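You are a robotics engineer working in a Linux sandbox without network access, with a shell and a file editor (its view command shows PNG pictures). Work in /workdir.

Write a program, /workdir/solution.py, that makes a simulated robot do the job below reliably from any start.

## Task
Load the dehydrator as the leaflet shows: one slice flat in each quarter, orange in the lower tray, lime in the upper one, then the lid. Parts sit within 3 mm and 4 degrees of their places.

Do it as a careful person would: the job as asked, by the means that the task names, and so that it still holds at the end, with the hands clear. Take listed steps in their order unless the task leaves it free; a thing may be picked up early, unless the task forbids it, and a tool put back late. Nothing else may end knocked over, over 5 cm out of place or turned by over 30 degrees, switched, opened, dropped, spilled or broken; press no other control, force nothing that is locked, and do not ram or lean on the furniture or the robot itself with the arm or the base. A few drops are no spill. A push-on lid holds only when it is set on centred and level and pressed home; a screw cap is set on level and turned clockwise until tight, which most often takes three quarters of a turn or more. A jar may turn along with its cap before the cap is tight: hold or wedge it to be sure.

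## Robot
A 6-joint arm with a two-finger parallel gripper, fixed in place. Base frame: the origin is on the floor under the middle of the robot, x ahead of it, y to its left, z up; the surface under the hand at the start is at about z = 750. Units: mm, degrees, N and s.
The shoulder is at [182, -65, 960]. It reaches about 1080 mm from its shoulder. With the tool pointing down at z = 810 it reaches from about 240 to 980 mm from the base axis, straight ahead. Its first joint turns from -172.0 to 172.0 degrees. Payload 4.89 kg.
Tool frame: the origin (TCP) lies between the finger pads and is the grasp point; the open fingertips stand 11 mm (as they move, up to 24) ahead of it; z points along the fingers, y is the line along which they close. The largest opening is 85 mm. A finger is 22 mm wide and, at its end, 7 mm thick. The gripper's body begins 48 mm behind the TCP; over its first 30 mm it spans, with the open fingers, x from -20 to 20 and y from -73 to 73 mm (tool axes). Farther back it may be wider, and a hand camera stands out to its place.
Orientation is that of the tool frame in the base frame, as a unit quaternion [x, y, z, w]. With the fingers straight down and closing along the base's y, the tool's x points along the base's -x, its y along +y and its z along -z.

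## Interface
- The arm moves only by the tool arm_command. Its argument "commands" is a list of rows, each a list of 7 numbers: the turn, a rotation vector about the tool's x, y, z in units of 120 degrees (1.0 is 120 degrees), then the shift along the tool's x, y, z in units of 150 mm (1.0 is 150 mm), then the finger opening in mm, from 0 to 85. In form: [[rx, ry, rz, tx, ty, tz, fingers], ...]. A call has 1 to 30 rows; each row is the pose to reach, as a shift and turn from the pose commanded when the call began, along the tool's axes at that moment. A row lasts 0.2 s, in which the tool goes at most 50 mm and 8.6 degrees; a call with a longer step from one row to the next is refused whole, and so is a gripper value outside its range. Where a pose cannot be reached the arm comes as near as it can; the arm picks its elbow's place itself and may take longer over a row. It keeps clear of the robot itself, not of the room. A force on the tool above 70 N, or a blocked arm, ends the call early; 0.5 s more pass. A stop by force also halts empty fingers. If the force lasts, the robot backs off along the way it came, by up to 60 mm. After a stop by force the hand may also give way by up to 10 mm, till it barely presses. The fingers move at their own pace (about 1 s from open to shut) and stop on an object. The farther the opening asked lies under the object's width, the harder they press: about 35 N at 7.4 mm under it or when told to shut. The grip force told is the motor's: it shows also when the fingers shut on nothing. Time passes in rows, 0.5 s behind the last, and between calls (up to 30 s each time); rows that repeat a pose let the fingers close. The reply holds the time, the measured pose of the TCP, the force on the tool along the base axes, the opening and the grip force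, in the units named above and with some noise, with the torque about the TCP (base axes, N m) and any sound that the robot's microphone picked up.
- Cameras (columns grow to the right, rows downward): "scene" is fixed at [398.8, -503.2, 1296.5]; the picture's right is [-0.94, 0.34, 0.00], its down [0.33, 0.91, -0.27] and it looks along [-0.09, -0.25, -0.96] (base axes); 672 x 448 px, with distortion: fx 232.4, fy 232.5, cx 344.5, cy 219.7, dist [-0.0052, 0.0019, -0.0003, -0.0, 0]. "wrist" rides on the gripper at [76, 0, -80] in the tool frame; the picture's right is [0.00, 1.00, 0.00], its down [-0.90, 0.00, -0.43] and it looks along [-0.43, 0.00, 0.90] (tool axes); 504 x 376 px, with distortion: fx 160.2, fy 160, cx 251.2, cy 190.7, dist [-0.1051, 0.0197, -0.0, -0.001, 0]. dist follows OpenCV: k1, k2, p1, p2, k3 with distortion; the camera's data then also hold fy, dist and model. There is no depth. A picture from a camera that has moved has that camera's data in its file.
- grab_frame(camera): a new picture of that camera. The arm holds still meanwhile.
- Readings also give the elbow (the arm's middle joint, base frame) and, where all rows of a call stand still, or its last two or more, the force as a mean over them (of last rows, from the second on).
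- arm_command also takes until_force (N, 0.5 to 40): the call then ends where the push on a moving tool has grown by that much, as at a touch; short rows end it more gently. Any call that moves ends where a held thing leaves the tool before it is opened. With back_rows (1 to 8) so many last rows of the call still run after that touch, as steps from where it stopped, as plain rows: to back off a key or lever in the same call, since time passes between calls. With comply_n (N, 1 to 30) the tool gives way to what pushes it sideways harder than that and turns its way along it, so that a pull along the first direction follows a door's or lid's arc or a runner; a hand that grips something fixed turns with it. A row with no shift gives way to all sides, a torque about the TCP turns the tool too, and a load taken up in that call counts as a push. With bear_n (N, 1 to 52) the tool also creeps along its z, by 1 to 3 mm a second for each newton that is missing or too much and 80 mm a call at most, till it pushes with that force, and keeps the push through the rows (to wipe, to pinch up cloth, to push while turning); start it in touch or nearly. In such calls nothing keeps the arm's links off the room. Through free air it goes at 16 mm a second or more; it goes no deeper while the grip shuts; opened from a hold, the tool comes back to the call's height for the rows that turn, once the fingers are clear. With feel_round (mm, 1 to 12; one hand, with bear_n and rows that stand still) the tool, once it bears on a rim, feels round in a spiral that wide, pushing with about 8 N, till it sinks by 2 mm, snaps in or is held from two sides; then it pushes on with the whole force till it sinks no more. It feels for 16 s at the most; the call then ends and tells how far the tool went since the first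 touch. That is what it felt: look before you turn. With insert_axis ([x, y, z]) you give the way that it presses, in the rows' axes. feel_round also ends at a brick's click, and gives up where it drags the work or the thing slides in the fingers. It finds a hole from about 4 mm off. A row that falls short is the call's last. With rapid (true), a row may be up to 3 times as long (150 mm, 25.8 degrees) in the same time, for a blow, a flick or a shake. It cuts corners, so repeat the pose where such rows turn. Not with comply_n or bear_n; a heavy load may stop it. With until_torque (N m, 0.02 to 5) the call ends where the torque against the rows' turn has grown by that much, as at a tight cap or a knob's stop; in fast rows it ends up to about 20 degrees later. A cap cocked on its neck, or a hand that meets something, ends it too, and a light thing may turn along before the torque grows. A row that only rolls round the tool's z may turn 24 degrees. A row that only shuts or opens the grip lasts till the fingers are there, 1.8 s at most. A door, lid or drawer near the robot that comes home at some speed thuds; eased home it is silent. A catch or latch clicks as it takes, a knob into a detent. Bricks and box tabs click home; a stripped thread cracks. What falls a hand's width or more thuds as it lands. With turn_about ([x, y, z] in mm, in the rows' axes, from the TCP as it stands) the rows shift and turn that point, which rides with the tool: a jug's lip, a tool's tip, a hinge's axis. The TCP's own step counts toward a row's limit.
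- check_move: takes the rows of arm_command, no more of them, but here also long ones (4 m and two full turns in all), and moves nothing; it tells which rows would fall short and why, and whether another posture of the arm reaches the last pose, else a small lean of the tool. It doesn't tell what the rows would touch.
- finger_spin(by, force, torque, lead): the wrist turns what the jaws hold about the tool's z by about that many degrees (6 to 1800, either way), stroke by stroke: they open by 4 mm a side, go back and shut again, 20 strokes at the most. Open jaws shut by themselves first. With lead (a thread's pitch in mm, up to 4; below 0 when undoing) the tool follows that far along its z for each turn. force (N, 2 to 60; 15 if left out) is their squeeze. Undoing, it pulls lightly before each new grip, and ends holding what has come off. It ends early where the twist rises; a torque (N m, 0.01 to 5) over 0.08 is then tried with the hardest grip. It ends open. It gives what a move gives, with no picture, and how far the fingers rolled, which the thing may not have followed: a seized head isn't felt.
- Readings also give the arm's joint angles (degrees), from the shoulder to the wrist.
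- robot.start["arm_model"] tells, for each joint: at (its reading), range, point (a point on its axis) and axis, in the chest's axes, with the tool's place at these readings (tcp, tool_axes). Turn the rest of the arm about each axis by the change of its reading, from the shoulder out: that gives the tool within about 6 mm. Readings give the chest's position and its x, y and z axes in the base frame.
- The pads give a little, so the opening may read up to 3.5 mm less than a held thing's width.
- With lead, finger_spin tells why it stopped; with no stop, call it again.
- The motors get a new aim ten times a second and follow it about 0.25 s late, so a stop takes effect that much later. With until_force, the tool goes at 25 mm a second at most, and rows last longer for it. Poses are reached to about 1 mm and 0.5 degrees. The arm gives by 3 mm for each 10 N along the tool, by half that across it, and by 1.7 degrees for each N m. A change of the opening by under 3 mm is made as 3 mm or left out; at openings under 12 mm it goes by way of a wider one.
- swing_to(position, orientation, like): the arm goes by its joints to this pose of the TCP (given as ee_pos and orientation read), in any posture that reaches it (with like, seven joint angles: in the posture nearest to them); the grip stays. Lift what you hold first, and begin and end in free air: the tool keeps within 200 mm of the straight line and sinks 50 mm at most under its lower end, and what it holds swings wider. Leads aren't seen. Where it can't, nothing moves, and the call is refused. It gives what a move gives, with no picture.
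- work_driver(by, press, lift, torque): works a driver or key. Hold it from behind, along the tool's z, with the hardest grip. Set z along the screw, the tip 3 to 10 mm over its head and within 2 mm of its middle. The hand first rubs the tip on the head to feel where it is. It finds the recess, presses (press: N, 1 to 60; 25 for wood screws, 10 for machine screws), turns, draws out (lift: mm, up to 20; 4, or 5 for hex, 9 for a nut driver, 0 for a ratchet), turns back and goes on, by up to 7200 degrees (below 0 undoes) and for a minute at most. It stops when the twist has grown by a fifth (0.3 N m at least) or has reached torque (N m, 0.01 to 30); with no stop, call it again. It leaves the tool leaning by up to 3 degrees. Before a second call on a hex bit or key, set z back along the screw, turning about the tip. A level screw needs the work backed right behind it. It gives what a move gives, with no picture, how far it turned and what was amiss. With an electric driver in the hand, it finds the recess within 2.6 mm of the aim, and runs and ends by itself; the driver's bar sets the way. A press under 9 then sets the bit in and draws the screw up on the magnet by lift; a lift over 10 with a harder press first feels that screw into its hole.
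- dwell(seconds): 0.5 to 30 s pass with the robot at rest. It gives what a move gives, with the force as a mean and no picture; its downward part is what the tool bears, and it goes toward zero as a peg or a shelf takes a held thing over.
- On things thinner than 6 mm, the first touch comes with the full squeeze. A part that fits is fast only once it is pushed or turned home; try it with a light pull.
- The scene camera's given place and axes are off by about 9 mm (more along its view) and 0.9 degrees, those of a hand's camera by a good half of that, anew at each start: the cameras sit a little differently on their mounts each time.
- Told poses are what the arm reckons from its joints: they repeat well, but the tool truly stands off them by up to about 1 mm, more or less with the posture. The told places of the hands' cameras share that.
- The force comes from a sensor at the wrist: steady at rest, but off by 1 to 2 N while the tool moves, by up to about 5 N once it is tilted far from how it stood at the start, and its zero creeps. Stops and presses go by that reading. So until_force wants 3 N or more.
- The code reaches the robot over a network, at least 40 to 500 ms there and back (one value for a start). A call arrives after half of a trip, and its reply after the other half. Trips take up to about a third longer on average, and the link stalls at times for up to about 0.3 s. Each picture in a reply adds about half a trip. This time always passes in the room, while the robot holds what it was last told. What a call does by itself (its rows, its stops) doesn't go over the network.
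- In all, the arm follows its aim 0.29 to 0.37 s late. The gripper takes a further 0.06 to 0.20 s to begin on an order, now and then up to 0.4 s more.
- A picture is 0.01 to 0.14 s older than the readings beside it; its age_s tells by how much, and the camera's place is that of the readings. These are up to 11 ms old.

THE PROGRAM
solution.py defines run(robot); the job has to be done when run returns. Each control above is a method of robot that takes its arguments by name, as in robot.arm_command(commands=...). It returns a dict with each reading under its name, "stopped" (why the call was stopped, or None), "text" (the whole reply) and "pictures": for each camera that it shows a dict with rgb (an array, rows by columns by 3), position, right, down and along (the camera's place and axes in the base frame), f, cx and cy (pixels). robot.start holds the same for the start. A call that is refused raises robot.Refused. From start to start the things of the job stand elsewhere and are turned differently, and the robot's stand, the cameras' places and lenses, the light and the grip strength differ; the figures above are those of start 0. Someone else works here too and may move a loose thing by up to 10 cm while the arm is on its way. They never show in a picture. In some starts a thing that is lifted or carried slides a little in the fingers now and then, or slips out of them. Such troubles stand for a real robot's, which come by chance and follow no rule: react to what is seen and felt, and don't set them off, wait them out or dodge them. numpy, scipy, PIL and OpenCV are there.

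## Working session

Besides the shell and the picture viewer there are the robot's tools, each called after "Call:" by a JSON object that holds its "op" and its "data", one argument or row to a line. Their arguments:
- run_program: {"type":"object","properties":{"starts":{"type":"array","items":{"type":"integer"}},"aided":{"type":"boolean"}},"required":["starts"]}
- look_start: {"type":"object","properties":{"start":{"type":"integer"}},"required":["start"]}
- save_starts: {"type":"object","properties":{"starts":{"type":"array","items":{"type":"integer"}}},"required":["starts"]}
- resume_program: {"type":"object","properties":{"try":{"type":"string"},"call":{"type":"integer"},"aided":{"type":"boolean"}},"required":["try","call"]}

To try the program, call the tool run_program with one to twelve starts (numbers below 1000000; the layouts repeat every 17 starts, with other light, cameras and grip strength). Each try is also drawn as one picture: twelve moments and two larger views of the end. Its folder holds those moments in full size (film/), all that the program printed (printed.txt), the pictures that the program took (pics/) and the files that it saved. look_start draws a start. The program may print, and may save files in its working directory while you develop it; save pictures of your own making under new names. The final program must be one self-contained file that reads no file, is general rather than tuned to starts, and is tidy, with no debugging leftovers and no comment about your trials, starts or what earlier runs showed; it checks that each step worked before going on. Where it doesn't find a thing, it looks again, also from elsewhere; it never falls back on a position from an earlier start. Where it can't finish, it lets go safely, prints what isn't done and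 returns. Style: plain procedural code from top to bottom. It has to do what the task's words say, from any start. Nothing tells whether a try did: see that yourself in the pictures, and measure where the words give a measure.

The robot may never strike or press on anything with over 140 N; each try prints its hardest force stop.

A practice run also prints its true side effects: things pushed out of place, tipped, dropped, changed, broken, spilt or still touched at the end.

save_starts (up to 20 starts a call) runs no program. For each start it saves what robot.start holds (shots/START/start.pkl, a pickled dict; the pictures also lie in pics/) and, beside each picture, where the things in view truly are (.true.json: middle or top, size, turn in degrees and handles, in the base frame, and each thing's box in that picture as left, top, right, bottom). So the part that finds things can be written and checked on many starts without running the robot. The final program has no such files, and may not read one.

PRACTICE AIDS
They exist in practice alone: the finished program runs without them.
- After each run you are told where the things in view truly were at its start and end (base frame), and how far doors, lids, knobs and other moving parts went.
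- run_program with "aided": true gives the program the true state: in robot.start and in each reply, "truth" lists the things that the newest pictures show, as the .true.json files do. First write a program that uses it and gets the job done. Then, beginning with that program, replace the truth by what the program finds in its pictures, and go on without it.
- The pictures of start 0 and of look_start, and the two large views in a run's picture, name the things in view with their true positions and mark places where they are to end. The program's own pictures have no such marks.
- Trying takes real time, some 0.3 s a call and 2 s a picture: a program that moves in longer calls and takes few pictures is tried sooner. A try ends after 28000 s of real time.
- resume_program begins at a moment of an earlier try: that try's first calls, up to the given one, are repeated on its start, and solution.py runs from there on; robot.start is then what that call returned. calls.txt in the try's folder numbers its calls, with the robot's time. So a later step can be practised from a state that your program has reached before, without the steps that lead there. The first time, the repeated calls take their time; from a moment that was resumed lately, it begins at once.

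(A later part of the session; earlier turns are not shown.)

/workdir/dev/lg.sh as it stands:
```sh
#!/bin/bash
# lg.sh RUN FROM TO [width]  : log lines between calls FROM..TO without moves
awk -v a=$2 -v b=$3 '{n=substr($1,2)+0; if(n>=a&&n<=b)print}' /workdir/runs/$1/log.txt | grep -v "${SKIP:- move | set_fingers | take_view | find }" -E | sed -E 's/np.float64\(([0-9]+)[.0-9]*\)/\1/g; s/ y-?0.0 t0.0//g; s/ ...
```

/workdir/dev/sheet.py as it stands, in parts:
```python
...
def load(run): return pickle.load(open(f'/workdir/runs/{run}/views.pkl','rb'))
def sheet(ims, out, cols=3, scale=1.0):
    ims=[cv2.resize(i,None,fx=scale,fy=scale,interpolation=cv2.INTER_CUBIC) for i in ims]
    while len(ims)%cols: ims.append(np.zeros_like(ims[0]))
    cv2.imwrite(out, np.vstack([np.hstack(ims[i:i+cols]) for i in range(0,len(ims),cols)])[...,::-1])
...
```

```bash
cd /workdir/runs; SKIP=" set_fingers | take_view | find " ../dev/lg.sh 009_start4 95 109 200; SKIP=" move | set_fingers | find " ../dev/lg.sh 009_start4 130 200 260
```

```text
[96 146s] move [(587.1,-572.8,778.4) 4.0] -> False at (587.2,-572.5,778.6 y0.2 t0.2) w62.4 F0.1 feel
[97 147s] move [(587.1,-572.8,781.7)] -> False at (586.3,-573.1,781.4 y0.3 t0.3) w62.4 F0.0
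[99 150s] move [(587.1,-572.6,793.6 y0.2 t0.5) 4.0] -> False at (586.7,-572.5,793.3 y0.3 t0.4) w48.9 F3.4
[100 151s] move [(586.7,-572.5,878.7 y0.3 t0.4) 25.0] -> False at (586.8,-573.2,878.5 y0.3 t0.4) w48.9 F2.5
[101 153s] move [(446.3,-683.6,878.7 y46.1 t0.0) 25.0] -> False at (445.4,-682.8,878.2 y45.6 t0.2) w48.9 F3.0
[102 153s] TRUTH [('orange', 446, -682, 864, -54, 0)]
[102 153s] see_in_hand [] -> view29 (445.5,-684.4,859.2 y45.4 t2.5) in hand [-1.1  1.3 19. ]
[103 154s] move [(446.4,-682.0,862.7 y46.1 t0.0) 10.0] -> False at (446.2,-682.2,862.8 y46.1 t0.3) w48.9 F2.4
[104 157s] move [(446.4,-682.0,828.7 y46.1 t0.0) 3.0] -> True at (446.8,-681.9,835.2 y46.2 t0.3) w48.9 F2.6 feel
[106 160s] move [(446.8,-681.9,863.2 y46.2 t0.3) 7.0] -> False at (447.0,-681.7,863.4 y46.2 t0.3) w54.9 F0.1
[107 162s] move [(447.0,-681.7,878.7 y46.2 t0.3) 45.0] -> False at (446.9,-681.5,878.0 y46.2 t0.3) w85.2 F0.0
[108 163s] move [(362.6,-770.5,941.7 y46.2 t0.0) 45.0] -> False at (362.0,-771.0,941.3 y46.2 t0.3) w85.2 F0.0
[109 163s] TRUTH [('orange', 448, -681, 817, -53, 0)]
[109 163s] check_stack [] -> view30 [base(406.6,-725.3,749.5 y1.0 t0.0)q0.95 tray(405.8,-725.3,806.7 y1.2 t0.0)q0.93][orange(365.4,-765.8,813.7 y-0.0 t0.1)q0.88 orange(448.3,-764.4,813.7)q0.90]
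[109 163s] spot [orange (364.0,-767.5,813.7) 15 [813.7] 1] -> [orange(365.3,-765.6,813.8 y0.0 t0.1)q0.92] 
[109 163s] spot [orange (449.4,-765.7,813.7) 15 [813.7] 1] -> [orange(448.4,-764.3,813.8 y-0.0 t0.1)q0.94] 
[109 163s] spot [orange (449.5,-682.2,813.7) 15 [813.7] 1] -> [orange(447.4,-682.2,813.7)q0.79] 
[109 163s] check_slices [orange] -> [[(364.4,-685.1,813.7 y1.1 t0.0)] []] [base(406.6,-725.3,749.5 y1.0 t0.0)q0.95 tray(405.8,-725.3,806.7 y1.2 t0.0)q0.93][orange(365.3,-765.6,813.8 y0.0 t0.1)q0.92 or
[130 191s] TRUTH [('orange', 366, -684, 817, -104, 0)]
[130 191s] take_view [] -> view35 
[130 191s] check_stack [] -> view35 [base(406.6,-725.3,749.5 y1.0 t0.0)q0.95 tray(406.0,-725.6,806.8 y1.2 t0.0)q0.93][orange(365.3,-765.6,813.8 y0.0 t0.1)q0.92 orange(448.4,-764.3,813.8 y-0.0 t0.1)q0.94 orange(447.4,-682.2,813.7)q0.79]
[130 191s] spot [orange (448.3,-680.1,813.8) 15 [813.8] 1] -> [orange(447.5,-682.1,813.8)q0.79] 
[130 191s] spot [orange (364.5,-765.9,813.8) 15 [813.8] 1] -> [orange(365.5,-765.9,813.8 y0.0 t0.1)q0.81] 
[130 191s] spot [orange (448.8,-765.2,813.8) 15 [813.8] 1] -> [orange(448.4,-764.5,813.8)q0.90] 
[130 191s] spot [orange (363.1,-682.9,813.8) 15 [813.8] 1] -> [orange(364.9,-684.7,813.8)q0.81] 
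[130 191s] check_slices [orange] -> [[(446.5,-683.6,813.8 y1.1 t0.0)] [orange(447.5,-682.1,813.8)q0.79]] [base(406.6,-725.3,749.5 y1.0 t0.0)q0.95 tray(406.0,-725.6,806.8 y1.2 t0.0)q0.93][orange(365.5,-765.9,813.8 y0.0 t0.1)q0.81 orange(448.4,-764.5,813.8)q0.90
[132 193s] take_view [] -> view36 
[132 193s] spot [orange (447.5,-682.1,813.8) 125 {763, 749, 814} 5] -> [orange(365.9,-765.3,814.7 y0.0 t0.4)q0.94 orange(448.7,-763.7,815.3 y-0.0 t0.9)q0.92 orange(365.5,-684.6,814.7 y-0.0 t1.2)q0.88 orange(447.6,-682.4,814.8 y-0.0 t0.7)q0.85] 
[134 194s] take_view [] -> view37 
[134 194s] spot [orange (448.7,-763.7,815.3 y-0.0 t0.9) 125 {763, 749, 815} 5] -> [orange(365.6,-685.1,814.8 y0.0 t0.5)q0.98 orange(447.7,-683.2,815.2 y0.0 t1.0)q0.94 orange(366.1,-765.8,815.3 y0.0 t1.1)q0.90 orange(448.6,-764.7,815.4 y-0.0 t1.9)q0.73] 
[134 194s] examine [orange(447.5,-682.1,813.8)q0.79] -> None 
[136 196s] take_view [] -> view38 
[136 196s] spot [orange (365.9,-765.3,814.7 y0.0 t0.4) 125 {763, 749, 815} 5] -> [orange(446.3,-683.8,815.6 y0.0 t0.5)q0.88 orange(364.2,-685.5,815.0 y0.0 t0.3)q0.85 orange(446.4,-765.0,815.9 y0.0 t2.6)q0.75 orange(364.4,-766.3,815.7 y-0.0 t4.5)q0.73] 
[138 197s] take_view [] -> view39 
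[138 197s] examine [orange(365.9,-765.3,814.7 y0.0 t0.4)q0.94] -> orange(364.6,-765.5,811.9 y-0.1 t0.0)q0.67 
[138 197s] plan [orange(364.6,-765.5,811.9 y-0.1 t0.0)q0.67 (446.5,-683.6,813.8 y1.1 t0.0)] -> cost 36.2 pick (364.6,-765.5,830.9 y-40.1 t0.0) place (446.5,-683.6,832.7 y-43.9 t0.0) open 56.0 
[141 202s] take_view [] -> view40 
[148 210s] TRUTH [('orange', 449, -764, 817, -134, 0), ('orange', 448, -684, 861, 172, 0), ('orange', 365, -684, 817, -104, 0)]
[148 210s] take_view [] -> view41 
[148 210s] see_in_hand [] -> view41 (445.6,-683.7,856.1 y-4.2 t0.6) in hand [-0.6  1.6 23.2]
[155 220s] TRUTH [('orange', 449, -684, 823, 172, 0)]
[155 220s] take_view [] -> view42 
[155 220s] check_stack [] -> view42 [base(406.6,-725.3,749.5 y1.0 t0.0)q0.95 tray(405.4,-725.6,806.8 y1.2 t0.0)q0.93][orange(365.5,-765.9,813.8 y0.0 t0.1)q0.81 orange(448.4,-764.5,813.8)q0.90 orange(364.9,-684.7,813.8)q0.81]
[155 220s] spot [orange (450.0,-681.7,813.8) 15 [813.8] 1] -> [orange(448.8,-683.1,813.9 y-0.0 t0.1)q0.88] 
[155 220s] spot [orange (448.2,-765.3,813.8) 15 [813.8] 1] -> [orange(447.9,-764.6,813.9)q0.90] 
[155 220s] spot [orange (362.5,-683.0,813.8) 15 [813.8] 1] -> [orange(364.4,-684.7,813.8)q0.83] 
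[155 220s] check_slices [orange] -> [[(365.8,-767.2,813.8 y1.1 t0.0) (446.2,-683.7,813.8 y1.1 t0.0)] [orange(448.8,-683.1,813.9 y-0.0 t0.1)q0.88]] [base(406.6,-725.3,749.5 y1.0 t0.0)q0.95 tray(405.4,-725.6,806.8 y1.2 t0.0)q0.93][orange(447.9,-764.6,813.9)q0.90
[157 221s] take_view [] -> view43 
[157 221s] spot [orange (448.8,-683.1,813.9 y-0.0 t0.1) 125 {763, 749, 814} 5] -> [orange(448.7,-764.1,815.5 y0.0 t0.7)q0.94 orange(365.6,-685.2,814.8 y-0.0 t1.0)q0.92 orange(448.0,-684.8,817.3 y0.0 t2.8)q0.79] 
[159 223s] take_view [] -> view44 
[159 223s] examine [orange(448.8,-683.1,813.9 y-0.0 t0.1)q0.88] -> orange(448.3,-685.0,820.0)q0.84 
[159 223s] plan [orange(448.3,-685.0,820.0)q0.84 (446.2,-683.7,813.8 y1.1 t0.0)] -> cost 48.6 pick (448.3,-685.0,838.9 y40.0 t0.0) place (446.2,-683.7,832.7 y46.1 t0.0) open 56.0 
[162 229s] take_view [] -> view45 
[169 237s] TRUTH [('orange', 447, -684, 862, 178, 1), ('orange', 450, -684, 817, -53, 0)]
[169 237s] take_view [] -> view46 
[169 237s] see_in_hand [] -> view46 (446.0,-684.7,858.3 y5.7 t0.9) in hand [ 0.1  0.6 19.9]
[171 241s] fill_tray [orange] TROUBLE the orange did not come to rest at its place
[177 249s] let_go [] -> None 
[179 251s] TRUTH [('orange', 450, -685, 823, 172, 0), ('orange', 450, -683, 817, -53, 0)]
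[179 251s] take_view [] -> view47 
[179 251s] check_stack [] -> view47 [base(406.6,-725.3,749.5 y1.0 t0.0)q0.95 tray(405.7,-725.7,806.9 y1.1 t0.0)q0.93][orange(447.9,-764.6,813.9)q0.90 orange(364.4,-684.7,813.8)q0.83]
[179 251s] spot [orange (450.3,-683.8,813.9) 15 [813.9] 1] -> [orange(449.8,-684.5,814.0 y0.0 t0.1)q0.88] 
[179 251s] spot [orange (449.2,-766.1,813.9) 15 [813.9] 1] -> [orange(448.2,-764.5,813.9 y0.0 t0.1)q0.92] 
[179 251s] spot [orange (363.6,-682.1,813.9) 15 [813.9] 1] -> [orange(364.7,-684.8,813.9)q0.88] 
[179 251s] check_slices [orange] -> [[(365.9,-767.2,813.9 y1.1 t0.0) (446.3,-683.7,813.9 y1.1 t0.0)] [orange(449.8,-684.5,814.0 y0.0 t0.1)q0.88]] [base(406.6,-725.3,749.5 y1.0 t0.0)q0.95 tray(405.7,-725.7,806.9 y1.1 t0.0)q0.93][orange(448.2,-764.5,813.9 y0.0 t
[181 252s] take_view [] -> view48 
[181 252s] spot [orange (449.8,-684.5,814.0 y0.0 t0.1) 125 {763, 749, 814} 5] -> [orange(365.7,-684.3,814.5 y-0.0 t1.0)q0.94 orange(449.5,-763.4,815.8 y-0.0 t1.3)q0.94 orange(450.0,-685.2,818.7 y-0.1 t6.0)q0.81] 
[183 253s] take_view [] -> view49 
[183 253s] examine [orange(449.8,-684.5,814.0 y0.0 t0.1)q0.88] -> orange(449.7,-685.0,819.9 y0.1 t0.0)q0.81 
[183 253s] plan [orange(449.7,-685.0,819.9 y0.1 t0.0)q0.81 (446.3,-683.7,813.9 y1.1 t0.0)] -> cost 51.3 pick (449.7,-685.0,838.8 y-34.9 t0.0) place (446.3,-683.7,832.8 y-43.9 t0.0) open 56.0 
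[186 259s] take_view [] -> view50 
[193 267s] TRUTH [('orange', 446, -684, 863, 163, 0), ('orange', 449, -685, 817, -54, 0)]
[193 267s] take_view [] -> view51 
[193 267s] see_in_hand [] -> view51 (444.7,-685.1,859.0 y-9.1 t1.2) in hand [-0.2  1.2 20.1]
[195 271s] fill_tray [orange] TROUBLE the orange did not come to rest at its place
```

```bash
cd /workdir/runs; SKIP=" take_view | find | check_stack " ../dev/lg.sh 009_start2 196 226 220;  SKIP=" take_view | find " ../dev/lg.sh 009_start2 258 275 200; sed -n 205,209p 009_start2/calls.txt | cut -c1-300;  sed -n 264,268p 009_start2/calls.txt | cut -c1-300
```

```text
[196 290s] move [(218.1,-534.1,904.1 y-43.4 t0.0) 45.0] -> False at (218.2,-534.7,903.9 y-43.4 t0.1) w85.2 F0.0
[197 290s] spot [lime (264.2,-577.7,764.0 y0.0 t3.6) 125 {763, 764, 749} 5] -> [lime(329.1,-582.9,764.2 y0.0 t2.5)q1.00 lime(264.1,-578.0,764.5 y-0.1 t5.0)q1.00] 
[198 291s] move [(267.8,-581.5,904.1 y-43.4 t0.0) 45.0] -> False at (268.2,-581.1,904.3 y-43.4 t0.1) w85.2 F0.1
[199 291s] examine [lime(264.2,-577.7,764.0 y0.0 t3.6)q1.00] -> lime(264.1,-577.6,764.0 y-0.1 t0.0)q1.00 
[199 291s] plan [lime(264.1,-577.6,764.0 y-0.1 t0.0)q1.00 (464.3,-679.3,839.1 y1.8 t0.0)] -> cost 3.5 pick (264.1,-577.6,783.9 y-5.1 t0.0) place (464.3,-679.3,859.0 y-43.2 t0.0) open 56.0 
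[200 294s] move [(264.1,-577.6,904.1 y-5.1 t0.0) 45.0] -> False at (263.5,-578.4,903.9 y-5.0 t0.3) w56.1 F0.1
[201 295s] move [(264.1,-577.6,811.9 y-5.1 t0.0)] -> False at (264.1,-577.0,811.4 y-5.2 t0.4) w56.1 F0.0
[203 298s] move [(264.1,-577.6,781.3 y-5.1 t0.0) 4.0] -> False at (263.9,-578.1,781.9 y-5.2 t0.3) w56.1 F0.0 feel
[204 298s] move [(264.1,-577.6,784.5 y-5.1 t0.0)] -> False at (264.1,-576.9,784.7 y-5.2 t0.5) w56.1 F0.0
[205 300s] set_fingers [41.0] -> None 
[206 302s] move [(264.1,-577.0,796.8 y-5.2 t0.5) 4.0] -> False at (264.2,-576.9,796.3 y-5.2 t0.5) w43.1 F6.1
[207 303s] STOPPED stopped in row 5: the held thing left the tool; the commanded pose is now the measured one
[207 303s] move [(264.2,-576.9,904.1 y-5.2 t0.5) 25.0] TROUBLE the lime slipped out of the fingers
[207 303s] fill_tray [lime] TROUBLE the lime slipped out of the fingers
[208 304s] set_fingers [48.5] -> None 
[209 305s] move [(264.2,-576.6,904.1 y-5.2 t0.6) 15.0] -> False at (264.1,-576.6,904.0 y-5.2 t0.6) w49.3 F0.0
[209 305s] let_go [] -> None 
[210 307s] move [(362.4,-715.5,967.1 y-5.2 t0.0) 45.0] -> False at (362.1,-715.2,967.1 y-5.2 t0.1) w85.2 F0.0
[211 307s] TRUTH [('lime', 263, -577, 767, -141, 0)]
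[211 307s] spot [lime (383.8,-764.3,839.1) 15 [839.1] 1] -> [lime(386.2,-763.5,839.1)q0.94] 
[211 307s] spot [lime (467.8,-761.5,839.1) 15 [839.1] 1] -> [lime(467.0,-761.8,839.1)q0.83] 
[211 307s] check_slices [lime] -> [[(382.3,-681.9,839.1 y1.8 t0.0) (464.2,-679.2,839.1 y1.8 t0.0)] []] [base(424.7,-722.1,749.7 y1.8 t0.0)q0.98 tray(424.3,-721.9,806.9 y2.0 t0.0)q0.95 tray(424.4,-720.9,832.1 y1.9 t0.0)q0
[212 309s] move [(200.9,-571.7,904.1 y-5.2 t0.0) 45.0] -> False at (201.2,-571.6,903.5 y-5.2 t0.3) w85.2 F0.1
[213 309s] spot [lime (264.2,-577.4,749.7) 125 {763, 749, 750} 5] -> [lime(329.1,-582.8,763.9 y0.0 t3.2)q1.00 lime(264.1,-577.0,764.2 y-0.0 t3.1)q1.00] 
[214 311s] move [(269.2,-577.4,904.1 y-5.2 t0.0) 45.0] -> False at (269.3,-577.7,903.8 y-5.2 t0.2) w85.2 F0.1
[215 311s] examine [lime(264.2,-577.4,749.7)q1.00] -> lime(264.1,-576.9,763.2)q1.00 
[215 311s] plan [lime(264.1,-576.9,763.2)q1.00 (464.2,-679.2,839.1 y1.8 t0.0)] -> cost 2.3 pick (264.1,-576.9,783.1 y-5.0 t0.0) place (464.2,-679.2,859.0 y-43.2 t0.0) open 56.0 
[216 313s] move [(264.1,-576.9,904.1 y-5.0 t0.0) 45.0] -> False at (264.2,-577.4,904.9 y-5.2 t0.5) w56.1 F0.0
[217 314s] move [(264.1,-576.9,811.1 y-5.0 t0.0)] -> False at (264.2,-577.1,810.5 y-5.2 t0.1) w56.1 F0.0
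[219 317s] move [(264.1,-576.9,780.6 y-5.0 t0.0) 4.0] -> False at (263.5,-577.2,780.9 y-4.7 t0.2) w56.1 F0.0 feel
[220 318s] move [(264.1,-576.9,783.5 y-5.0 t0.0)] -> False at (264.6,-576.7,783.6 y-5.2 t0.2) w56.1 F0.1
[221 319s] set_fingers [41.0] -> None 
[222 321s] move [(264.5,-576.9,795.8 y-5.2 t0.2) 4.0] -> False at (264.7,-576.4,795.4 y-5.2 t0.3) w42.8 F4.8
[223 323s] move [(264.7,-576.4,904.1 y-5.2 t0.3) 25.0] -> False at (264.7,-576.5,904.1 y-5.2 t0.2) w42.8 F4.5
[224 325s] move [(464.6,-679.4,904.1 y-43.2 t0.0) 25.0] -> False at (464.3,-679.0,903.6 y-43.0 t0.1) w42.8 F5.3
[225 325s] TRUTH [('lime', 463, -678, 887, -178, 1)]
[225 325s] see_in_hand [] -> view59 (464.1,-678.0,883.0 y-37.8 t0.7) in hand [-0.8 -0.6 20.6]
[226 327s] move [(464.4,-680.2,889.7 y-43.2 t0.0) 10.0] -> False at (463.9,-681.1,889.5 y-43.4 t0.1) w42.8 F5.1
[258 377s] move [(585.9,-644.2,969.7 y92.5 t0.0) 45.0] -> False at (586.4,-644.1,970.0 y92.5 t0.0) w85.2 F0.1
[259 377s] survey [1] -> [] 
[260 384s] move [(176.0,-757.0,969.7 y92.5 t0.0) 45.0] -> False at (176.0,-756.5,969.0 y92.6 t0.3) w85.2 F0.0
[261 384s] survey [2] -> [lid(-36.3,-613.1,749.7 y20.0 t0.0)q0.56] 
[262 390s] move [(-33.5,-675.1,904.2 y92.6 t0.0) 45.0] -> False at (-33.4,-674.1,905.3 y92.6 t0.0) w85.2 F0.0
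[263 390s] spot [lid (-36.3,-613.1,749.7 y20.0 t0.0) 125 [749.6]] -> [lid(-35.7,-611.8,749.7 y19.5 t0.6)q1.00] 
[263 390s] examine [lid(-36.3,-613.1,749.7 y20.0 t0.0)q0.56] -> lid(-35.7,-611.8,749.7 y19.5 t0.0)q1.00 
[263 390s] plan [lid(-35.7,-611.8,749.7 y19.5 t0.0)q1.00 (424.6,-721.5,857.2 y1.8 t0.0)] -> cost 4.6 pick (-35.7,-611.8,784.1 y-30.5 t0.0) place (424.6,-721.5,891.6 y-48.2 t0.0) open 50.0 
[267 396s] move [(-35.7,-611.8,904.2 y-30.5 t0.0) 45.0] TROUBLE the arm did not reach its aim
[267 396s] add_part [lid] TROUBLE the arm did not reach its aim
[268 397s] move [(-35.0,-638.5,905.0 y22.1 t0.2) 15.0] -> False at (-35.0,-638.6,905.0 y22.1 t0.2) w50.5 F0.2
[268 397s] let_go [] -> None 
[269 401s] move [(366.6,-744.4,967.2 y22.1 t0.0) 45.0] -> False at (366.2,-744.1,966.5 y22.1 t0.2) w85.2 F0.0
[270 401s] check_stack [] -> view71 [base(424.7,-722.1,749.7 y1.8 t0.0)q0.98 tray(424.3,-721.9,806.9 y2.0 t0.0)q0.95 tray(424.4,-720.9,832.2 y1.9 t0.0)q0.95][lime(386.4,-763.3,839.2)q0.88 lime(467.1,-
[274 408s] move [(-93.2,-635.2,904.2 y22.1 t0.0) 45.0] TROUBLE the arm did not reach its aim
[274 408s] examine [lid(-35.7,-611.8,749.7 y19.5 t0.0)q1.00] TROUBLE the arm did not reach its aim
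[274 408s] add_part [lid] TROUBLE the arm did not reach its aim
[275 409s] move [(-39.8,-648.0,911.0 y22.1 t0.3) 15.0] -> False at (-39.8,-648.0,911.0 y22.1 t0.3) w85.2 F0.1
[275 409s] let_go [] -> None 
205 300.1 s arm_command
206 301.5 s arm_command
207 303.1 s arm_command
208 304.4 s arm_command
209 305.4 s arm_command
264 393.4 s arm_command
265 394.3 s arm_command
266 395.3 s arm_command
267 396.3 s arm_command
268 397.2 s arm_command
```

```bash
cd /workdir/runs; SKIP=" move | set_fingers | take_view | find | spot | check_stack | plan | TRUTH | see_in" ../dev/lg.sh 009_start3 0 400 170
```

```text
[2 10s] survey [0] -> [tray(212.2,-715.4,750.0 y83.3 t0.0)q0.85 tray(672.2,-699.4,750.0 y10.0 t0.0)q0.81 lid(-13.8,-703.4,750.0 y56.7 t0.0)q0.38 base(430.2,-727.4,750.0 y
[4 15s] examine [base(430.2,-727.4,750.0 y86.7 t0.0)q0.58] -> base(430.7,-728.5,751.3 y85.6 t0.0)q0.92 
[20 36s] calibrate [] -> None mount [0.9 2.5 3.8] [-0.23  0.49  0.3 ] table 749.7 [base(434.1,-732.4,749.7 y85.7 t0.0)q0.92]
[22 40s] survey [0] -> [tray(679.2,-704.4,749.7 y6.7 t0.0)q0.83 tray(219.2,-720.4,749.7 y83.3 t0.0)q0.81 lid(-0.8,-706.4,749.7 y53.3 t0.0)q0.48 orange(455.2,-542.4,763.7)
[27 47s] examine [tray(219.2,-720.4,749.7 y83.3 t0.0)q0.81] -> tray(216.9,-719.0,751.5 y81.8 t0.0)q0.93 
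[43 70s] examine [tray(434.0,-732.3,806.7 y85.6 t0.0)q0.00] -> tray(433.4,-733.0,807.9 y85.9 t0.0)q0.95 
[43 70s] add_part [tray] -> None 
[45 71s] check_slices [orange] -> [[(471.8,-776.6,813.7 y85.7 t0.0) (390.0,-770.5,813.7 y85.7 t0.0) (477.9,-694.8,813.7 y85.7 t0.0) (396.1,-688.7,813.7 y85.7 t0.0)] []] [
[49 75s] examine [orange(651.2,-544.4,763.7)q0.57] -> orange(650.2,-544.9,763.2)q0.97 
[66 98s] check_slices [orange] -> [[(471.8,-776.3,813.8 y85.7 t0.0) (390.0,-770.2,813.8 y85.7 t0.0) (477.9,-694.5,813.8 y85.7 t0.0) (396.1,-688.5,813.8 y85.7 t0.0)] [oran
[70 101s] examine [orange(473.1,-775.1,813.9 y-0.0 t0.2)q0.94] -> orange(473.2,-775.6,812.8)q0.85 
[87 124s] check_slices [orange] -> [[(389.6,-770.0,813.9 y85.6 t0.0) (477.6,-694.5,813.9 y85.6 t0.0) (395.9,-688.2,813.9 y85.6 t0.0)] []] [base(434.0,-732.3,749.7 y85.6 t
[91 128s] examine [orange(223.2,-570.4,763.7)q0.54] -> None 
[95 132s] examine [orange(586.4,-543.8,766.7 y0.0 t0.5)q0.90] -> orange(585.0,-543.8,763.2)q0.95 
[112 157s] check_slices [orange] -> [[(477.7,-694.3,813.9 y85.6 t0.0) (396.0,-688.0,813.9 y85.6 t0.0)] []] [base(434.0,-732.3,749.7 y85.6 t0.0)q0.92 tray(433.5,-731.8,806
[116 160s] examine [orange(287.8,-570.0,764.3 y-0.4 t12.9)q0.62] -> None 
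[120 164s] examine [orange(520.8,-542.6,766.6 y0.0 t0.4)q1.00] -> orange(519.7,-542.9,762.6 y-0.1 t0.0)q0.98 
[137 187s] check_slices [orange] -> [[(395.6,-688.4,814.0 y85.6 t0.0)] []] [base(434.0,-732.3,749.7 y85.6 t0.0)q0.92 tray(432.6,-732.5,807.0 y85.6 t0.0)q0.95][orange(472.
[141 191s] examine [orange(455.7,-541.7,766.4 y0.0 t0.5)q1.00] -> orange(455.1,-541.5,765.4)q0.99 
[158 214s] check_slices [orange] -> [[(477.7,-694.4,814.0 y85.6 t0.0)] [orange(479.5,-693.8,814.1)q0.81]] [base(434.0,-732.3,749.7 y85.6 t0.0)q0.92 tray(433.5,-731.9,807.
[162 217s] examine [orange(479.5,-693.8,814.1)q0.81] -> orange(480.4,-693.2,816.4)q0.85 
[179 240s] check_slices [orange] -> [[(472.0,-775.9,814.1 y85.6 t0.0)] [orange(474.0,-775.7,814.2 y0.0 t0.1)q0.94]] [base(434.0,-732.3,749.7 y85.6 t0.0)q0.92 tray(434.5,-
[183 242s] examine [orange(474.0,-775.7,814.2 y0.0 t0.1)q0.94] -> orange(473.7,-775.5,813.6 y-0.1 t0.0)q0.86 
[200 264s] check_slices [orange] -> [[] []] [base(434.0,-732.3,749.7 y85.6 t0.0)q0.92 tray(433.6,-731.9,807.2 y85.7 t0.0)q0.95][orange(472.0,-775.8,814.2 y-0.0 t0.1)q0.94
[200 264s] fill_tray [orange] -> None 
[204 268s] examine [tray(679.2,-704.4,749.7 y6.7 t0.0)q0.83] -> tray(677.6,-704.0,751.3 y8.4 t0.0)q0.94 
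[220 290s] examine [tray(434.1,-731.8,832.2 y85.6 t0.0)q0.00] -> tray(433.4,-731.3,832.8 y85.5 t0.0)q0.91 
[220 290s] add_part [tray] -> None 
[222 292s] check_slices [lime] -> [[(471.7,-776.1,839.3 y85.5 t0.0) (389.9,-769.7,839.3 y85.5 t0.0) (478.1,-694.4,839.3 y85.5 t0.0) (396.3,-688.0,839.3 y85.5 t0.0)] []] [
[226 296s] examine [lime(159.2,-572.4,763.7)q0.67] -> lime(158.2,-571.8,761.3)q1.00 
[243 320s] check_slices [lime] -> [[(471.4,-776.1,839.4 y85.5 t0.0) (389.7,-769.6,839.4 y85.5 t0.0) (477.8,-694.3,839.4 y85.5 t0.0) (396.1,-687.9,839.4 y85.5 t0.0)] [lime
[247 322s] examine [lime(474.2,-774.7,839.4 y-0.0 t0.2)q0.98] -> lime(474.8,-774.2,839.4)q0.91 
[264 343s] check_slices [lime] -> [[(389.6,-769.9,839.4 y85.4 t0.0) (477.9,-694.7,839.4 y85.4 t0.0) (396.1,-688.1,839.4 y85.4 t0.0)] []] [base(434.0,-732.3,749.7 y85.6 t0
[268 347s] examine [lime(223.1,-569.7,764.7 y0.0 t1.7)q1.00] -> lime(223.2,-569.4,763.5)q0.99 
[285 371s] check_slices [lime] -> [[(478.3,-694.7,839.4 y85.5 t0.0) (396.6,-688.2,839.4 y85.5 t0.0)] []] [base(434.0,-732.3,749.7 y85.6 t0.0)q0.92 tray(434.2,-731.2,807.2
[289 374s] examine [lime(288.0,-567.1,766.0 y0.1 t3.4)q1.00] -> lime(288.2,-567.2,763.8)q0.98 
[306 399s] check_slices [lime] -> [[(396.6,-688.2,839.5 y85.5 t0.0)] []] [base(434.0,-732.3,749.7 y85.6 t0.0)q0.92 tray(434.2,-731.2,807.2 y85.7 t0.0)q0.95 tray(434.5,-73
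[310 403s] examine [lime(353.3,-565.2,764.7 y0.0 t3.7)q1.00] -> lime(353.2,-565.3,763.6)q1.00 
[327 426s] check_slices [lime] -> [[] []] [base(434.0,-732.3,749.7 y85.6 t0.0)q0.92 tray(434.2,-731.2,807.2 y85.7 t0.0)q0.95 tray(434.5,-732.4,832.5 y85.3 t0.0)q0.91][lim
[327 426s] fill_tray [lime] -> None 
[331 430s] examine [lid(-0.8,-706.4,749.7 y53.3 t0.0)q0.48] -> lid(-2.2,-707.4,750.4 y53.8 t0.0)q1.00 
[347 456s] examine [lid(434.3,-732.4,857.6 y85.5 t0.0)q0.00] -> lid(434.3,-732.8,857.3 y85.5 t0.0)q1.00 
[347 456s] add_part [lid] -> None 
[347 456s] cpu 36.9
```

```bash
cd /workdir; python3 - <<'EOF'
import pickle, numpy as np
for s in (0,2):
    d=pickle.load(open(f'shots/{s}/start.pkl','rb'))
    m=d['arm_model']
    for k,v in m.items(): print(k,v)
    print(d['chest position'], d['ee_pos'])
EOF
cp solution.py /tmp/sol_keep.py
cat > solution.py <<'EOF'
import numpy as np
from scipy.spatial.transform import Rotation as R
def run(robot):
    s=robot.start
    print(s['text'][:900])
    Rm=R.from_quat(s['orientation']).as_matrix()
    for d in ([0,27,0],[0,60,0],[-60,0,0],[0,27,-100],[0,27,60],[40,27,0]):
        t=np.array(d)@Rm/150
        r=robot.check_move(commands=[[0,0,0,*t,50]])
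        print(d,r['text'][:400])
    for a in (-30,30,60):
        t=np.array([0,27,0])@Rm/150
        r=robot.check_move(commands=[[0,0,a/120,*t,50]])
        print(a,r['text'][:400])
EOF
```

```text
at [-117.98, 43.11, 0.0, 42.19, 85.29, 90.0, -117.98]
range [[-170.0, 170.0], [-95.0, 112.0], [0.0, 0.0], [2.0, 164.0], [-66.0, 273.0], [-170.0, 170.0], [-175.0, 175.0]]
point [[60.0, 0.0, 0.0], [181.9, -64.8, 0.0], [181.9, -64.8, 0.0], [-70.1, -259.8, 310.3], [-253.4, -604.8, 342.4], [-141.3, -664.4, 342.4], [-188.2, -752.7, 242.3]]
axis [[0.0, 0.0, 1.0], [0.8831, -0.4692, 0.0], [0.0, 0.0, 0.0], [0.8831, -0.4692, 0.0], [-0.8831, 0.4692, 0.0], [0.4692, 0.8831, 0.0002], [0.0001, 0.0002, -1.0]]
slides [False, False, False, False, False, False, False]
tcp [-188.2, -752.6, 100.3]
tool_axes [[-1.0, 0.0, -0.0001], [0.0, 1.0, 0.0002], [0.0001, 0.0002, -1.0]]
[0.1, 0.1, 959.8] [-188.1, -752.6, 1060.2]
at [-88.94, -12.5, 0.0, 115.26, 102.77, 90.01, -88.94]
range [[-170.0, 170.0], [-95.0, 112.0], [0.0, 0.0], [2.0, 164.0], [-66.0, 273.0], [-170.0, 170.0], [-175.0, 175.0]]
point [[60.0, 0.0, 0.0], [198.0, 2.5, 0.0], [198.0, 2.5, 0.0], [65.3, 92.1, 414.9], [72.4, -290.2, 328.4], [199.3, -287.8, 328.4], [201.2, -387.8, 228.4]]
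axis [[0.0, 0.0, 1.0], [0.9998, 0.0184, 0.0], [0.0, 0.0, 0.0], [0.9998, 0.0184, 0.0], [-0.9998, -0.0184, 0.0], [-0.0184, 0.9998, -0.0001], [-0.0002, -0.0002, -1.0]]
slides [False, False, False, False, False, False, False]
tcp [201.1, -387.8, 86.3]
tool_axes [[-1.0, 0.0, 0.0002], [0.0, 1.0, -0.0002], [-0.0002, -0.0002, -1.0]]
[0.0, 0.0, 960.0] [201.2, -388.0, 1046.2]
```

Call:
{"op": "resume_program", "data": {
  "try": "009_start2",
  "call": 267
}}

```text
start 2: the program ran to its end; ended at 397 s after 9 calls; force stops 0; side effects: none; picture: runs/010_start2/film.png
truly, at the start (base frame, mm): dehydrator base middle [424.0, -723.0, 781.0], turned 2.0 degrees; drying tray middle [658.0, -698.0, 765.0], turned -174.0 degrees; orange slice middle [651.0, -542.0, 767.0], turned 175.0 degrees; orange slice middle [587.0, -536.0, 767.0], turned -145.0 degrees; orange slice middle [522.0, -530.0, 767.0], turned -105.0 degrees; orange slice middle [457.0, -524.0, 767.0], turned -65.0 degrees; drying tray middle [212.0, -721.0, 765.0], turned 173.0 degrees; lime slice middle [328.0, -582.0, 767.0], turned 176.0 degrees; lime slice middle [263.0, -577.0, 767.0], turned -144.0 degrees; lime slice middle [198.0, -572.0, 767.0], turned -104.0 degrees; lime slice middle [134.0, -567.0, 767.0], turned -64.0 degrees; dehydrator lid middle [-36.0, -612.0, 765.0], turned -71.0 degrees; draining rack middle [231.0, -575.0, 757.0], turned 176.0 degrees
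truly, at the end (base frame, mm): dehydrator base middle [424.0, -723.0, 781.0], turned 2.0 degrees; drying tray middle [423.0, -721.0, 847.0], turned -178.0 degrees; orange slice middle [467.0, -761.0, 817.0], turned 137.0 degrees; orange slice middle [384.0, -763.0, 817.0], turned 177.0 degrees; orange slice middle [463.0, -678.0, 817.0], turned -52.0 degrees; orange slice middle [381.0, -682.0, 817.0], turned -105.0 degrees; drying tray middle [423.0, -721.0, 822.0], turned -178.0 degrees; lime slice middle [381.0, -681.0, 842.0], turned 143.0 degrees; lime slice middle [464.0, -679.0, 842.0], turned -178.0 degrees; lime slice middle [385.0, -763.0, 842.0], turned -142.0 degrees; lime slice middle [466.0, -761.0, 842.0], turned -103.0 degrees; dehydrator lid middle [-36.0, -612.0, 765.0], turned -71.0 degrees; draining rack middle [231.0, -575.0, 757.0], turned 176.0 degrees
clock: 396.3
ee_pos: [-35.1, -638.4, 904.9]
orientation: [0.981, 0.192, -0.001, -0.001]
wrist_force: [-0.6, -0.2, 0.2]
moment: [0.03, -0.12, 0.01]
gripper_width: 50.5
grip_force: 0.0
joint angles: [-110.4, 26.6, 0.0, 92.8, 119.4, 90.1, 47.5]
elbow: [0.1, -181.0, 1340.1]
out of reach, approached as far as the arm can: row 1 (row 1: the arm would meet the robot's body; short by 4.0 mm and 8.0 degrees)
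joints allow a turn about the tool's z of: [0.0, -220.0]
chest position: [0.0, 0.0, 960.0]
chest axes: [[1.0, 0.0, 0.0], [0.0, 1.0, 0.0], [0.0, 0.0, 1.0]]
[0, 27, 0] would fall short: row 1 (row 1: the arm would meet the robot's body; short by 27.0 mm and 0.0 degrees; no clear posture reaches the last pose from here; it does with the tool turned by [14.0, 6.0, 0.0] degrees about the base axes)
[0, 60, 0] would fall short: row 1 (row 1: the arm would meet the robot's body; short by 60.0 mm and 0.0 degrees; no clear posture reaches the last pose from here; it does with the tool turned by [14.0, 6.0, 0.0] degrees about the base axes)
[-60, 0, 0] would fall short: row 1 (row 1: the arm would meet the robot's body; short by 60.0 mm and 0.0 degrees; another posture of the arm reaches the last pose)
[0, 27, -100] every row is in reach
[0, 27, 60] would fall short: row 1 (row 1: the arm would meet the robot's body; short by 66.0 mm and 0.0 degrees; another posture of the arm reaches the last pose)
[40, 27, 0] every row is in reach
-30 would fall short: row 1 (row 1: the arm would meet the robot's body; short by 27.0 mm and 30.0 degrees; no clear posture reaches the last pose from here; it does with the tool turned by [9.0, 12.0, 0.0] degrees about the base axes)
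30 would fall short: row 1 (row 1: the arm would meet the robot's body; short by 27.0 mm and 30.0 degrees; no clear posture reaches the last pose from here; it does with the tool turned by [15.0, -2.0, 0.0] degrees about the base axes)
60 would fall short: row 1 (row 1: the arm would meet the robot's body; short by 27.0 mm and 60.0 degrees; no clear posture reaches the last pose from here; it does with the tool turned by [-2.0, 15.0, 0.0] degrees about the base axes)
```

```bash
cd /workdir; cp /tmp/sol_keep.py solution.py; python3 - <<'EOF'
import pickle, numpy as np
for s in range(37):
    d=pickle.load(open(f'shots/{s}/start.pkl','rb'))
    p=d['pictures']['scene']
    print(s, s%17, np.round(p['position']), np.round(d['ee_pos']), np.round(d['joint angles']), np.round(d['elbow']))
EOF
```

```text
0 0 [ 399. -503. 1296.] [-188. -753. 1060.] [-118.   43.    0.   42.   85.   90. -118.] [ -70. -260. 1270.]
1 1 [ 398. -651. 1456.] [ 203. -580. 1113.] [-89.  12.   0.  81.  93.  90. -89.] [  68.  -90. 1375.]
2 2 [  54. -500. 1301.] [ 201. -388. 1046.] [-89. -12.   0. 115. 103.  90. -89.] [  65.   92. 1375.]
3 3 [  53. -498. 1456.] [ 517. -232. 1062.] [-42.   2.   0. 100. 102.  90. -42.] [  73.   -2. 1385.]
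4 4 [  53. -503. 1457.] [ 353. -340. 1093.] [-66.  -8.   0. 105.  97.  90. -67.] [  42.   59. 1381.]
5 5 [ 399. -647. 1456.] [ 586. -267. 1023.] [-40.  13.   0.  93. 106.  90. -40.] [ 139.  -57. 1374.]
6 6 [  53. -652. 1296.] [ 289. -547. 1113.] [-80.  12.   0.  82.  93.  90. -80.] [  81.  -84. 1376.]
7 7 [ 218. -646. 1457.] [ -12. -471. 1032.] [-115.   -2.    0.  109.  106.   90. -115.] [  74.   14. 1385.]
8 8 [ 220. -645. 1448.] [ 444. -206. 1098.] [-46. -10.   0. 106.  96.  90. -46.] [  12.   59. 1378.]
9 9 [ 222. -500. 1456.] [ 414. -382. 1100.] [-62.   2.   0.  94.  96.  90. -62.] [  73.   -9. 1385.]
10 10 [ 221. -650. 1456.] [  33. -552. 1068.] [-107.    7.    0.   94.  100.   90. -107.] [  52.  -51. 1382.]
11 11 [  54. -648. 1457.] [ 375. -324. 1108.] [-63.  -8.   0. 102.  94.  90. -63.] [  40.   55. 1381.]
12 12 [ 223. -500. 1448.] [ 436. -334. 1084.] [-57.  -0.   0.  99.  99.  90. -57.] [  64.    6. 1385.]
13 13 [ 401. -503. 1456.] [  83. -520. 1080.] [-102.    2.    0.   97.   99.   90. -102.] [  64.  -17. 1385.]
14 14 [ 398. -648. 1461.] [ 131. -564. 1070.] [-96.   9.   0.  91. 100.  90. -96.] [  59.  -67. 1380.]
15 15 [ 222. -650. 1447.] [  35. -460. 1018.] [-110.   -4.    0.  112.  108.   90. -110.] [  77.   26. 1384.]
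16 16 [  55. -501. 1457.] [ 470. -359. 1062.] [-55.   6.   0.  96. 102.  90. -55.] [  91.  -32. 1383.]
17 0 [ 396.  638. 1465.] [ 476. -200. 1082.] [-42.  -6.   0. 105.  99.  90. -42.] [  31.   36. 1383.]
18 1 [  54. -497. 1457.] [ 403. -247. 1075.] [-54. -12.   0. 110.  99.  90. -54.] [  15.   74. 1376.]
19 2 [ 399. -646. 1462.] [ 357. -314. 1036.] [-65.  -9.   0. 114. 105.  90. -65.] [  37.   65. 1379.]
20 3 [ 395. -645. 1458.] [-150. -761. 1075.] [-115.   43.    0.   41.   83.   90. -115.] [ -56. -264. 1272.]
21 4 [ 222. -648. 1456.] [ 319. -384. 1099.] [-73.  -6.   0. 102.  96.  90. -73.] [  53.   46. 1383.]
22 5 [  51. -650. 1456.] [  44. -443. 1106.] [-110.   -9.    0.  104.   95.   90. -110.] [  90.   62. 1379.]
23 6 [ 218. -502. 1456.] [  93. -534. 1010.] [-101.    6.    0.  103.  110.   90. -101.] [  58.  -48. 1382.]
24 7 [  51. -650. 1296.] [ 194. -537. 1021.] [-90.   8.   0.  99. 107.  90. -90.] [  67.  -63. 1380.]
25 8 [  53. -502. 1288.] [ 213. -392. 1067.] [-87. -12.   0. 112. 100.  90. -87.] [  63.   88. 1376.]
26 9 [ 217. -504. 1457.] [-176. -755. 1027.] [-117.   43.    0.   48.   90.   90. -117.] [ -65. -260. 1272.]
27 10 [  54. -650. 1457.] [ 305. -307. 1046.] [-71. -16.   0. 118. 102.  90. -71.] [  30.  111. 1369.]
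28 11 [ 223. -502. 1456.] [ 392. -299. 1050.] [-59.  -8.   0. 111. 103.  90. -59.] [  38.   51. 1381.]
29 12 [ 402.  637. 1300.] [ 490. -200. 1050.] [-41.  -4.   0. 107. 103.  90. -41.] [  45.   23. 1384.]
30 13 [ 397. -647. 1457.] [  86. -512. 1106.] [-102.    1.    0.   95.   96.   90. -102.] [  66.   -6. 1385.]
31 14 [ 396. -649. 1462.] [  68. -582. 1099.] [-102.   10.    0.   85.   95.   90. -102.] [  50.  -76. 1378.]
32 15 [  50. -652. 1447.] [-182. -754.  989.] [-118.   43.    0.   53.   96.   90. -118.] [ -68. -261. 1270.]
33 16 [ 404.  638. 1308.] [ 412. -210. 1022.] [-50. -12.   0. 119. 107.  90. -50.] [   8.   72. 1376.]
34 0 [  53. -654. 1457.] [ 296. -462. 1020.] [-78.   4.   0. 104. 108.  90. -78.] [  73.  -26. 1384.]
35 1 [ 399. -500. 1456.] [ 230. -397. 1066.] [-85. -10.   0. 110. 100.  90. -85.] [  60.   75. 1378.]
36 2 [ 218. -504. 1462.] [-109. -768. 1037.] [-112.   42.    0.   48.   90.   90. -112.] [ -41. -265. 1277.]
```

View /workdir/runs/009_start2/film.png

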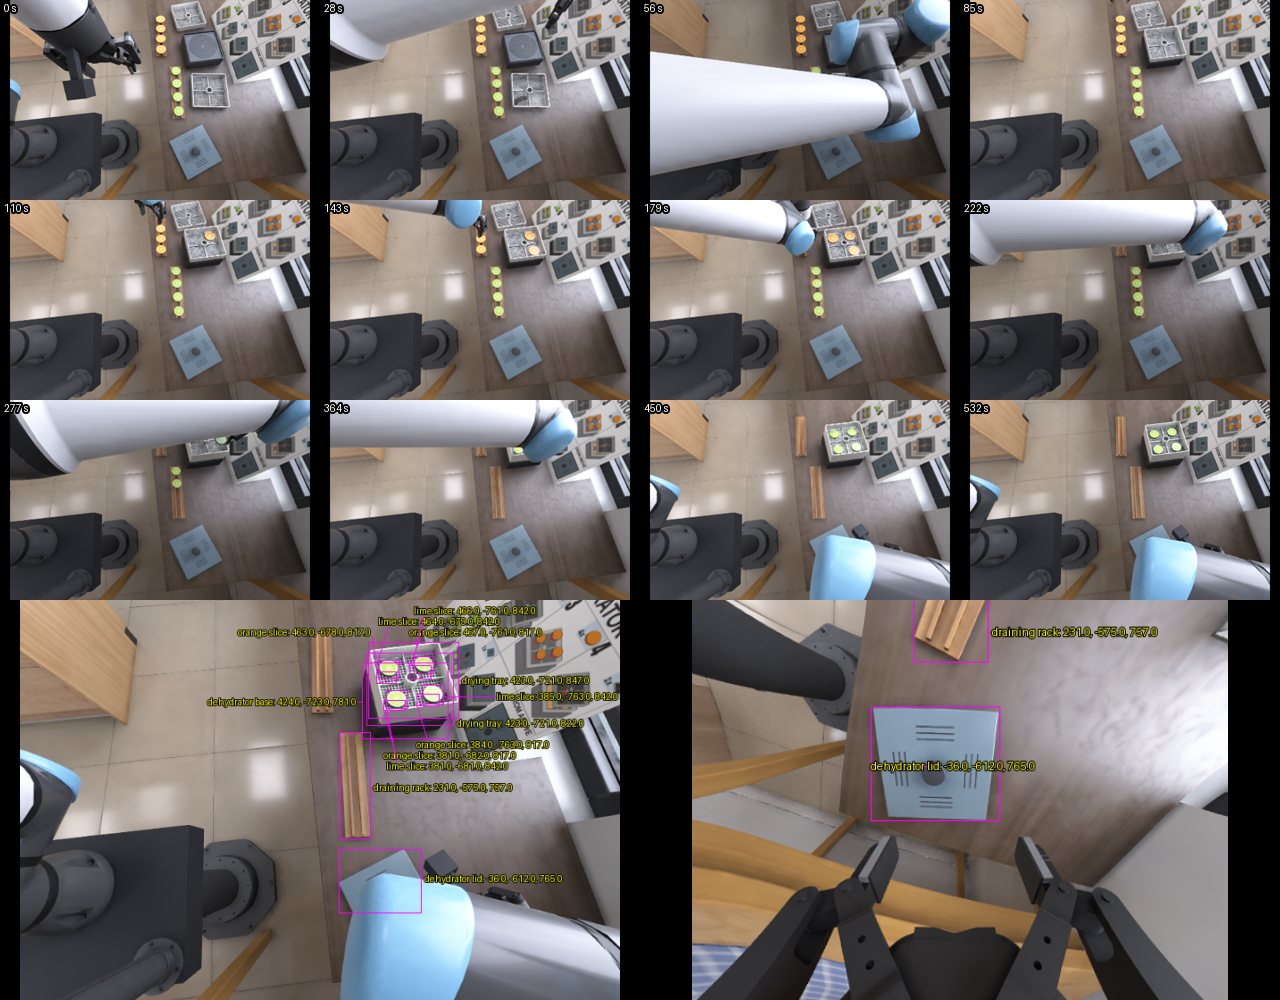

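```bash
cd /workdir; ls shots/17/pics shots/29/pics; python3 -c "
import cv2,numpy as np
a=[cv2.imread(f'shots/{s}/pics/000_scene.png') for s in (17,29)]
cv2.imwrite('/tmp/sheet.png',np.hstack(a))"
cp solution.py /tmp/sol_keep.py
cat > solution.py <<'EOF'
import numpy as np, re, pickle
from scipy.spatial.transform import Rotation as R
def run(robot):
    s=robot.start
    Rm=R.from_quat(s['orientation']).as_matrix(); p0=np.array(s['ee_pos'])
    out=[]
    for z in (785,850,905,980,1060):
        for y in (-400,-450,-500,-550,-600,-650,-700,-750,-800):
            xs=np.arange(250,-340,-20)
            rows=[[0,0,0,*((np.array([x,y,z])-p0)@Rm/150),50] for x in xs]
            t=robot.check_move(commands=rows)['text']
            m=re.search(r'short: rows? (\d+)',t)
            out.append((z,y,xs[int(m[1])-1] if m else None,t[:150]))
            print(z,y,out[-1][2],t[:110] if y in(-400,-800) else '')
    pickle.dump(out,open('map.pkl','wb'))
EOF
```

```text
shots/17/pics:
000_scene.json
000_scene.png
000_scene.true.json
000_wrist.json
000_wrist.png
000_wrist.true.json

shots/29/pics:
000_scene.json
000_scene.png
000_scene.true.json
000_wrist.json
000_wrist.png
000_wrist.true.json
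```

View /tmp/sheet.png

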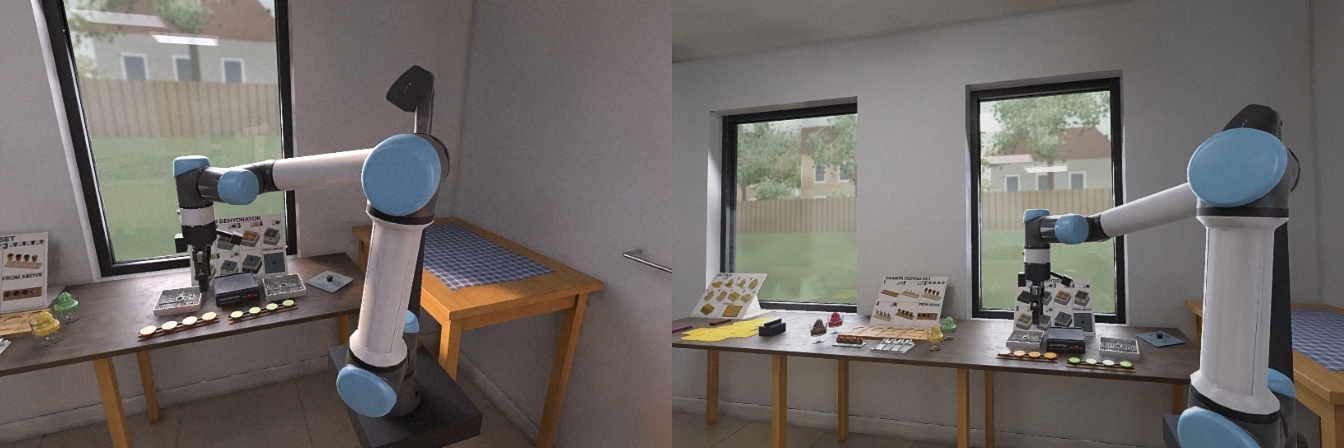

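Call:
{"op": "resume_program", "data": {
  "try": "009_start2",
  "call": 261
}}

```text
start 2: the program ran to its end; ended at 389 s after 45 calls; force stops 0; side effects: none; picture: runs/011_start2/film.png
truly, at the start (base frame, mm): dehydrator base middle [424.0, -723.0, 781.0], turned 2.0 degrees; drying tray middle [658.0, -698.0, 765.0], turned -174.0 degrees; orange slice middle [651.0, -542.0, 767.0], turned 175.0 degrees; orange slice middle [587.0, -536.0, 767.0], turned -145.0 degrees; orange slice middle [522.0, -530.0, 767.0], turned -105.0 degrees; orange slice middle [457.0, -524.0, 767.0], turned -65.0 degrees; drying tray middle [212.0, -721.0, 765.0], turned 173.0 degrees; lime slice middle [328.0, -582.0, 767.0], turned 176.0 degrees; lime slice middle [263.0, -577.0, 767.0], turned -144.0 degrees; lime slice middle [198.0, -572.0, 767.0], turned -104.0 degrees; lime slice middle [134.0, -567.0, 767.0], turned -64.0 degrees; dehydrator lid middle [-36.0, -612.0, 765.0], turned -71.0 degrees; draining rack middle [231.0, -575.0, 757.0], turned 176.0 degrees
truly, at the end (base frame, mm): dehydrator base middle [424.0, -723.0, 781.0], turned 2.0 degrees; drying tray middle [423.0, -721.0, 847.0], turned -178.0 degrees; orange slice middle [467.0, -761.0, 817.0], turned 137.0 degrees; orange slice middle [463.0, -678.0, 817.0], turned -52.0 degrees; drying tray middle [423.0, -721.0, 822.0], turned -178.0 degrees; lime slice middle [381.0, -681.0, 842.0], turned 143.0 degrees; lime slice middle [464.0, -679.0, 842.0], turned -178.0 degrees; lime slice middle [385.0, -763.0, 842.0], turned -142.0 degrees; lime slice middle [466.0, -761.0, 842.0], turned -103.0 degrees; dehydrator lid middle [-36.0, -612.0, 765.0], turned -71.0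 degrees; draining rack middle [231.0, -575.0, 757.0], turned 176.0 degrees; leaflet middle [449.0, -941.0, 883.0], turned -177.0 degrees
785 -400 50 would fall short: row 11, 12, 13, 14, 15, 16, 17, 18, 19, 20, 21, 22, 23, 24, 25, 26, 27, 28, 29, 30 (row 11: 
785 -450 10 
785 -500 30 
785 -550 -10 
785 -600 -50 
785 -650 -110 
785 -700 None 
785 -750 None 
785 -800 None every row is in reach
850 -400 70 would fall short: row 10, 11, 12, 13, 14, 15, 16, 17, 18, 19, 20, 21, 22, 23, 24, 25, 26, 27, 28, 29, 30 (row 
850 -450 -10 
850 -500 -30 
850 -550 10 
850 -600 -30 
850 -650 -70 
850 -700 -130 
850 -750 None 
850 -800 None every row is in reach
905 -400 70 would fall short: row 10, 11, 12, 13, 14, 15, 16, 17, 18, 19, 20, 21, 22, 23, 24, 25, 26, 27, 28, 29, 30 (row 
905 -450 -10 
905 -500 -30 
905 -550 -30 
905 -600 -10 
905 -650 -50 
905 -700 -110 
905 -750 None 
905 -800 None every row is in reach
980 -400 70 would fall short: row 10, 11, 12, 13, 14, 15, 16, 17, 18, 19, 20, 21, 22, 23, 24, 25, 26, 27, 28, 29, 30 (row 
980 -450 10 
980 -500 -30 
980 -550 -50 
980 -600 -30 
980 -650 -50 
980 -700 -90 
980 -750 -190 
980 -800 -330 would fall short: row 30 (row 30: joint 3 at its end (1 is at the shoulder); short by 9.0 mm and 0.0 degrees; 
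1060 -400 70 would fall short: row 10, 11, 12, 13, 14, 15, 16, 17, 18, 19, 20, 21, 22, 23, 24, 25, 26, 27, 28, 29, 30 (row 
1060 -450 10 
1060 -500 -30 
1060 -550 -50 
1060 -600 -50 
1060 -650 -30 
1060 -700 -90 
1060 -750 -170 
1060 -800 -250 would fall short: row 26, 27, 28, 29, 30 (row 26: joint 3 at its end (1 is at the shoulder); short by 10.0 mm
```

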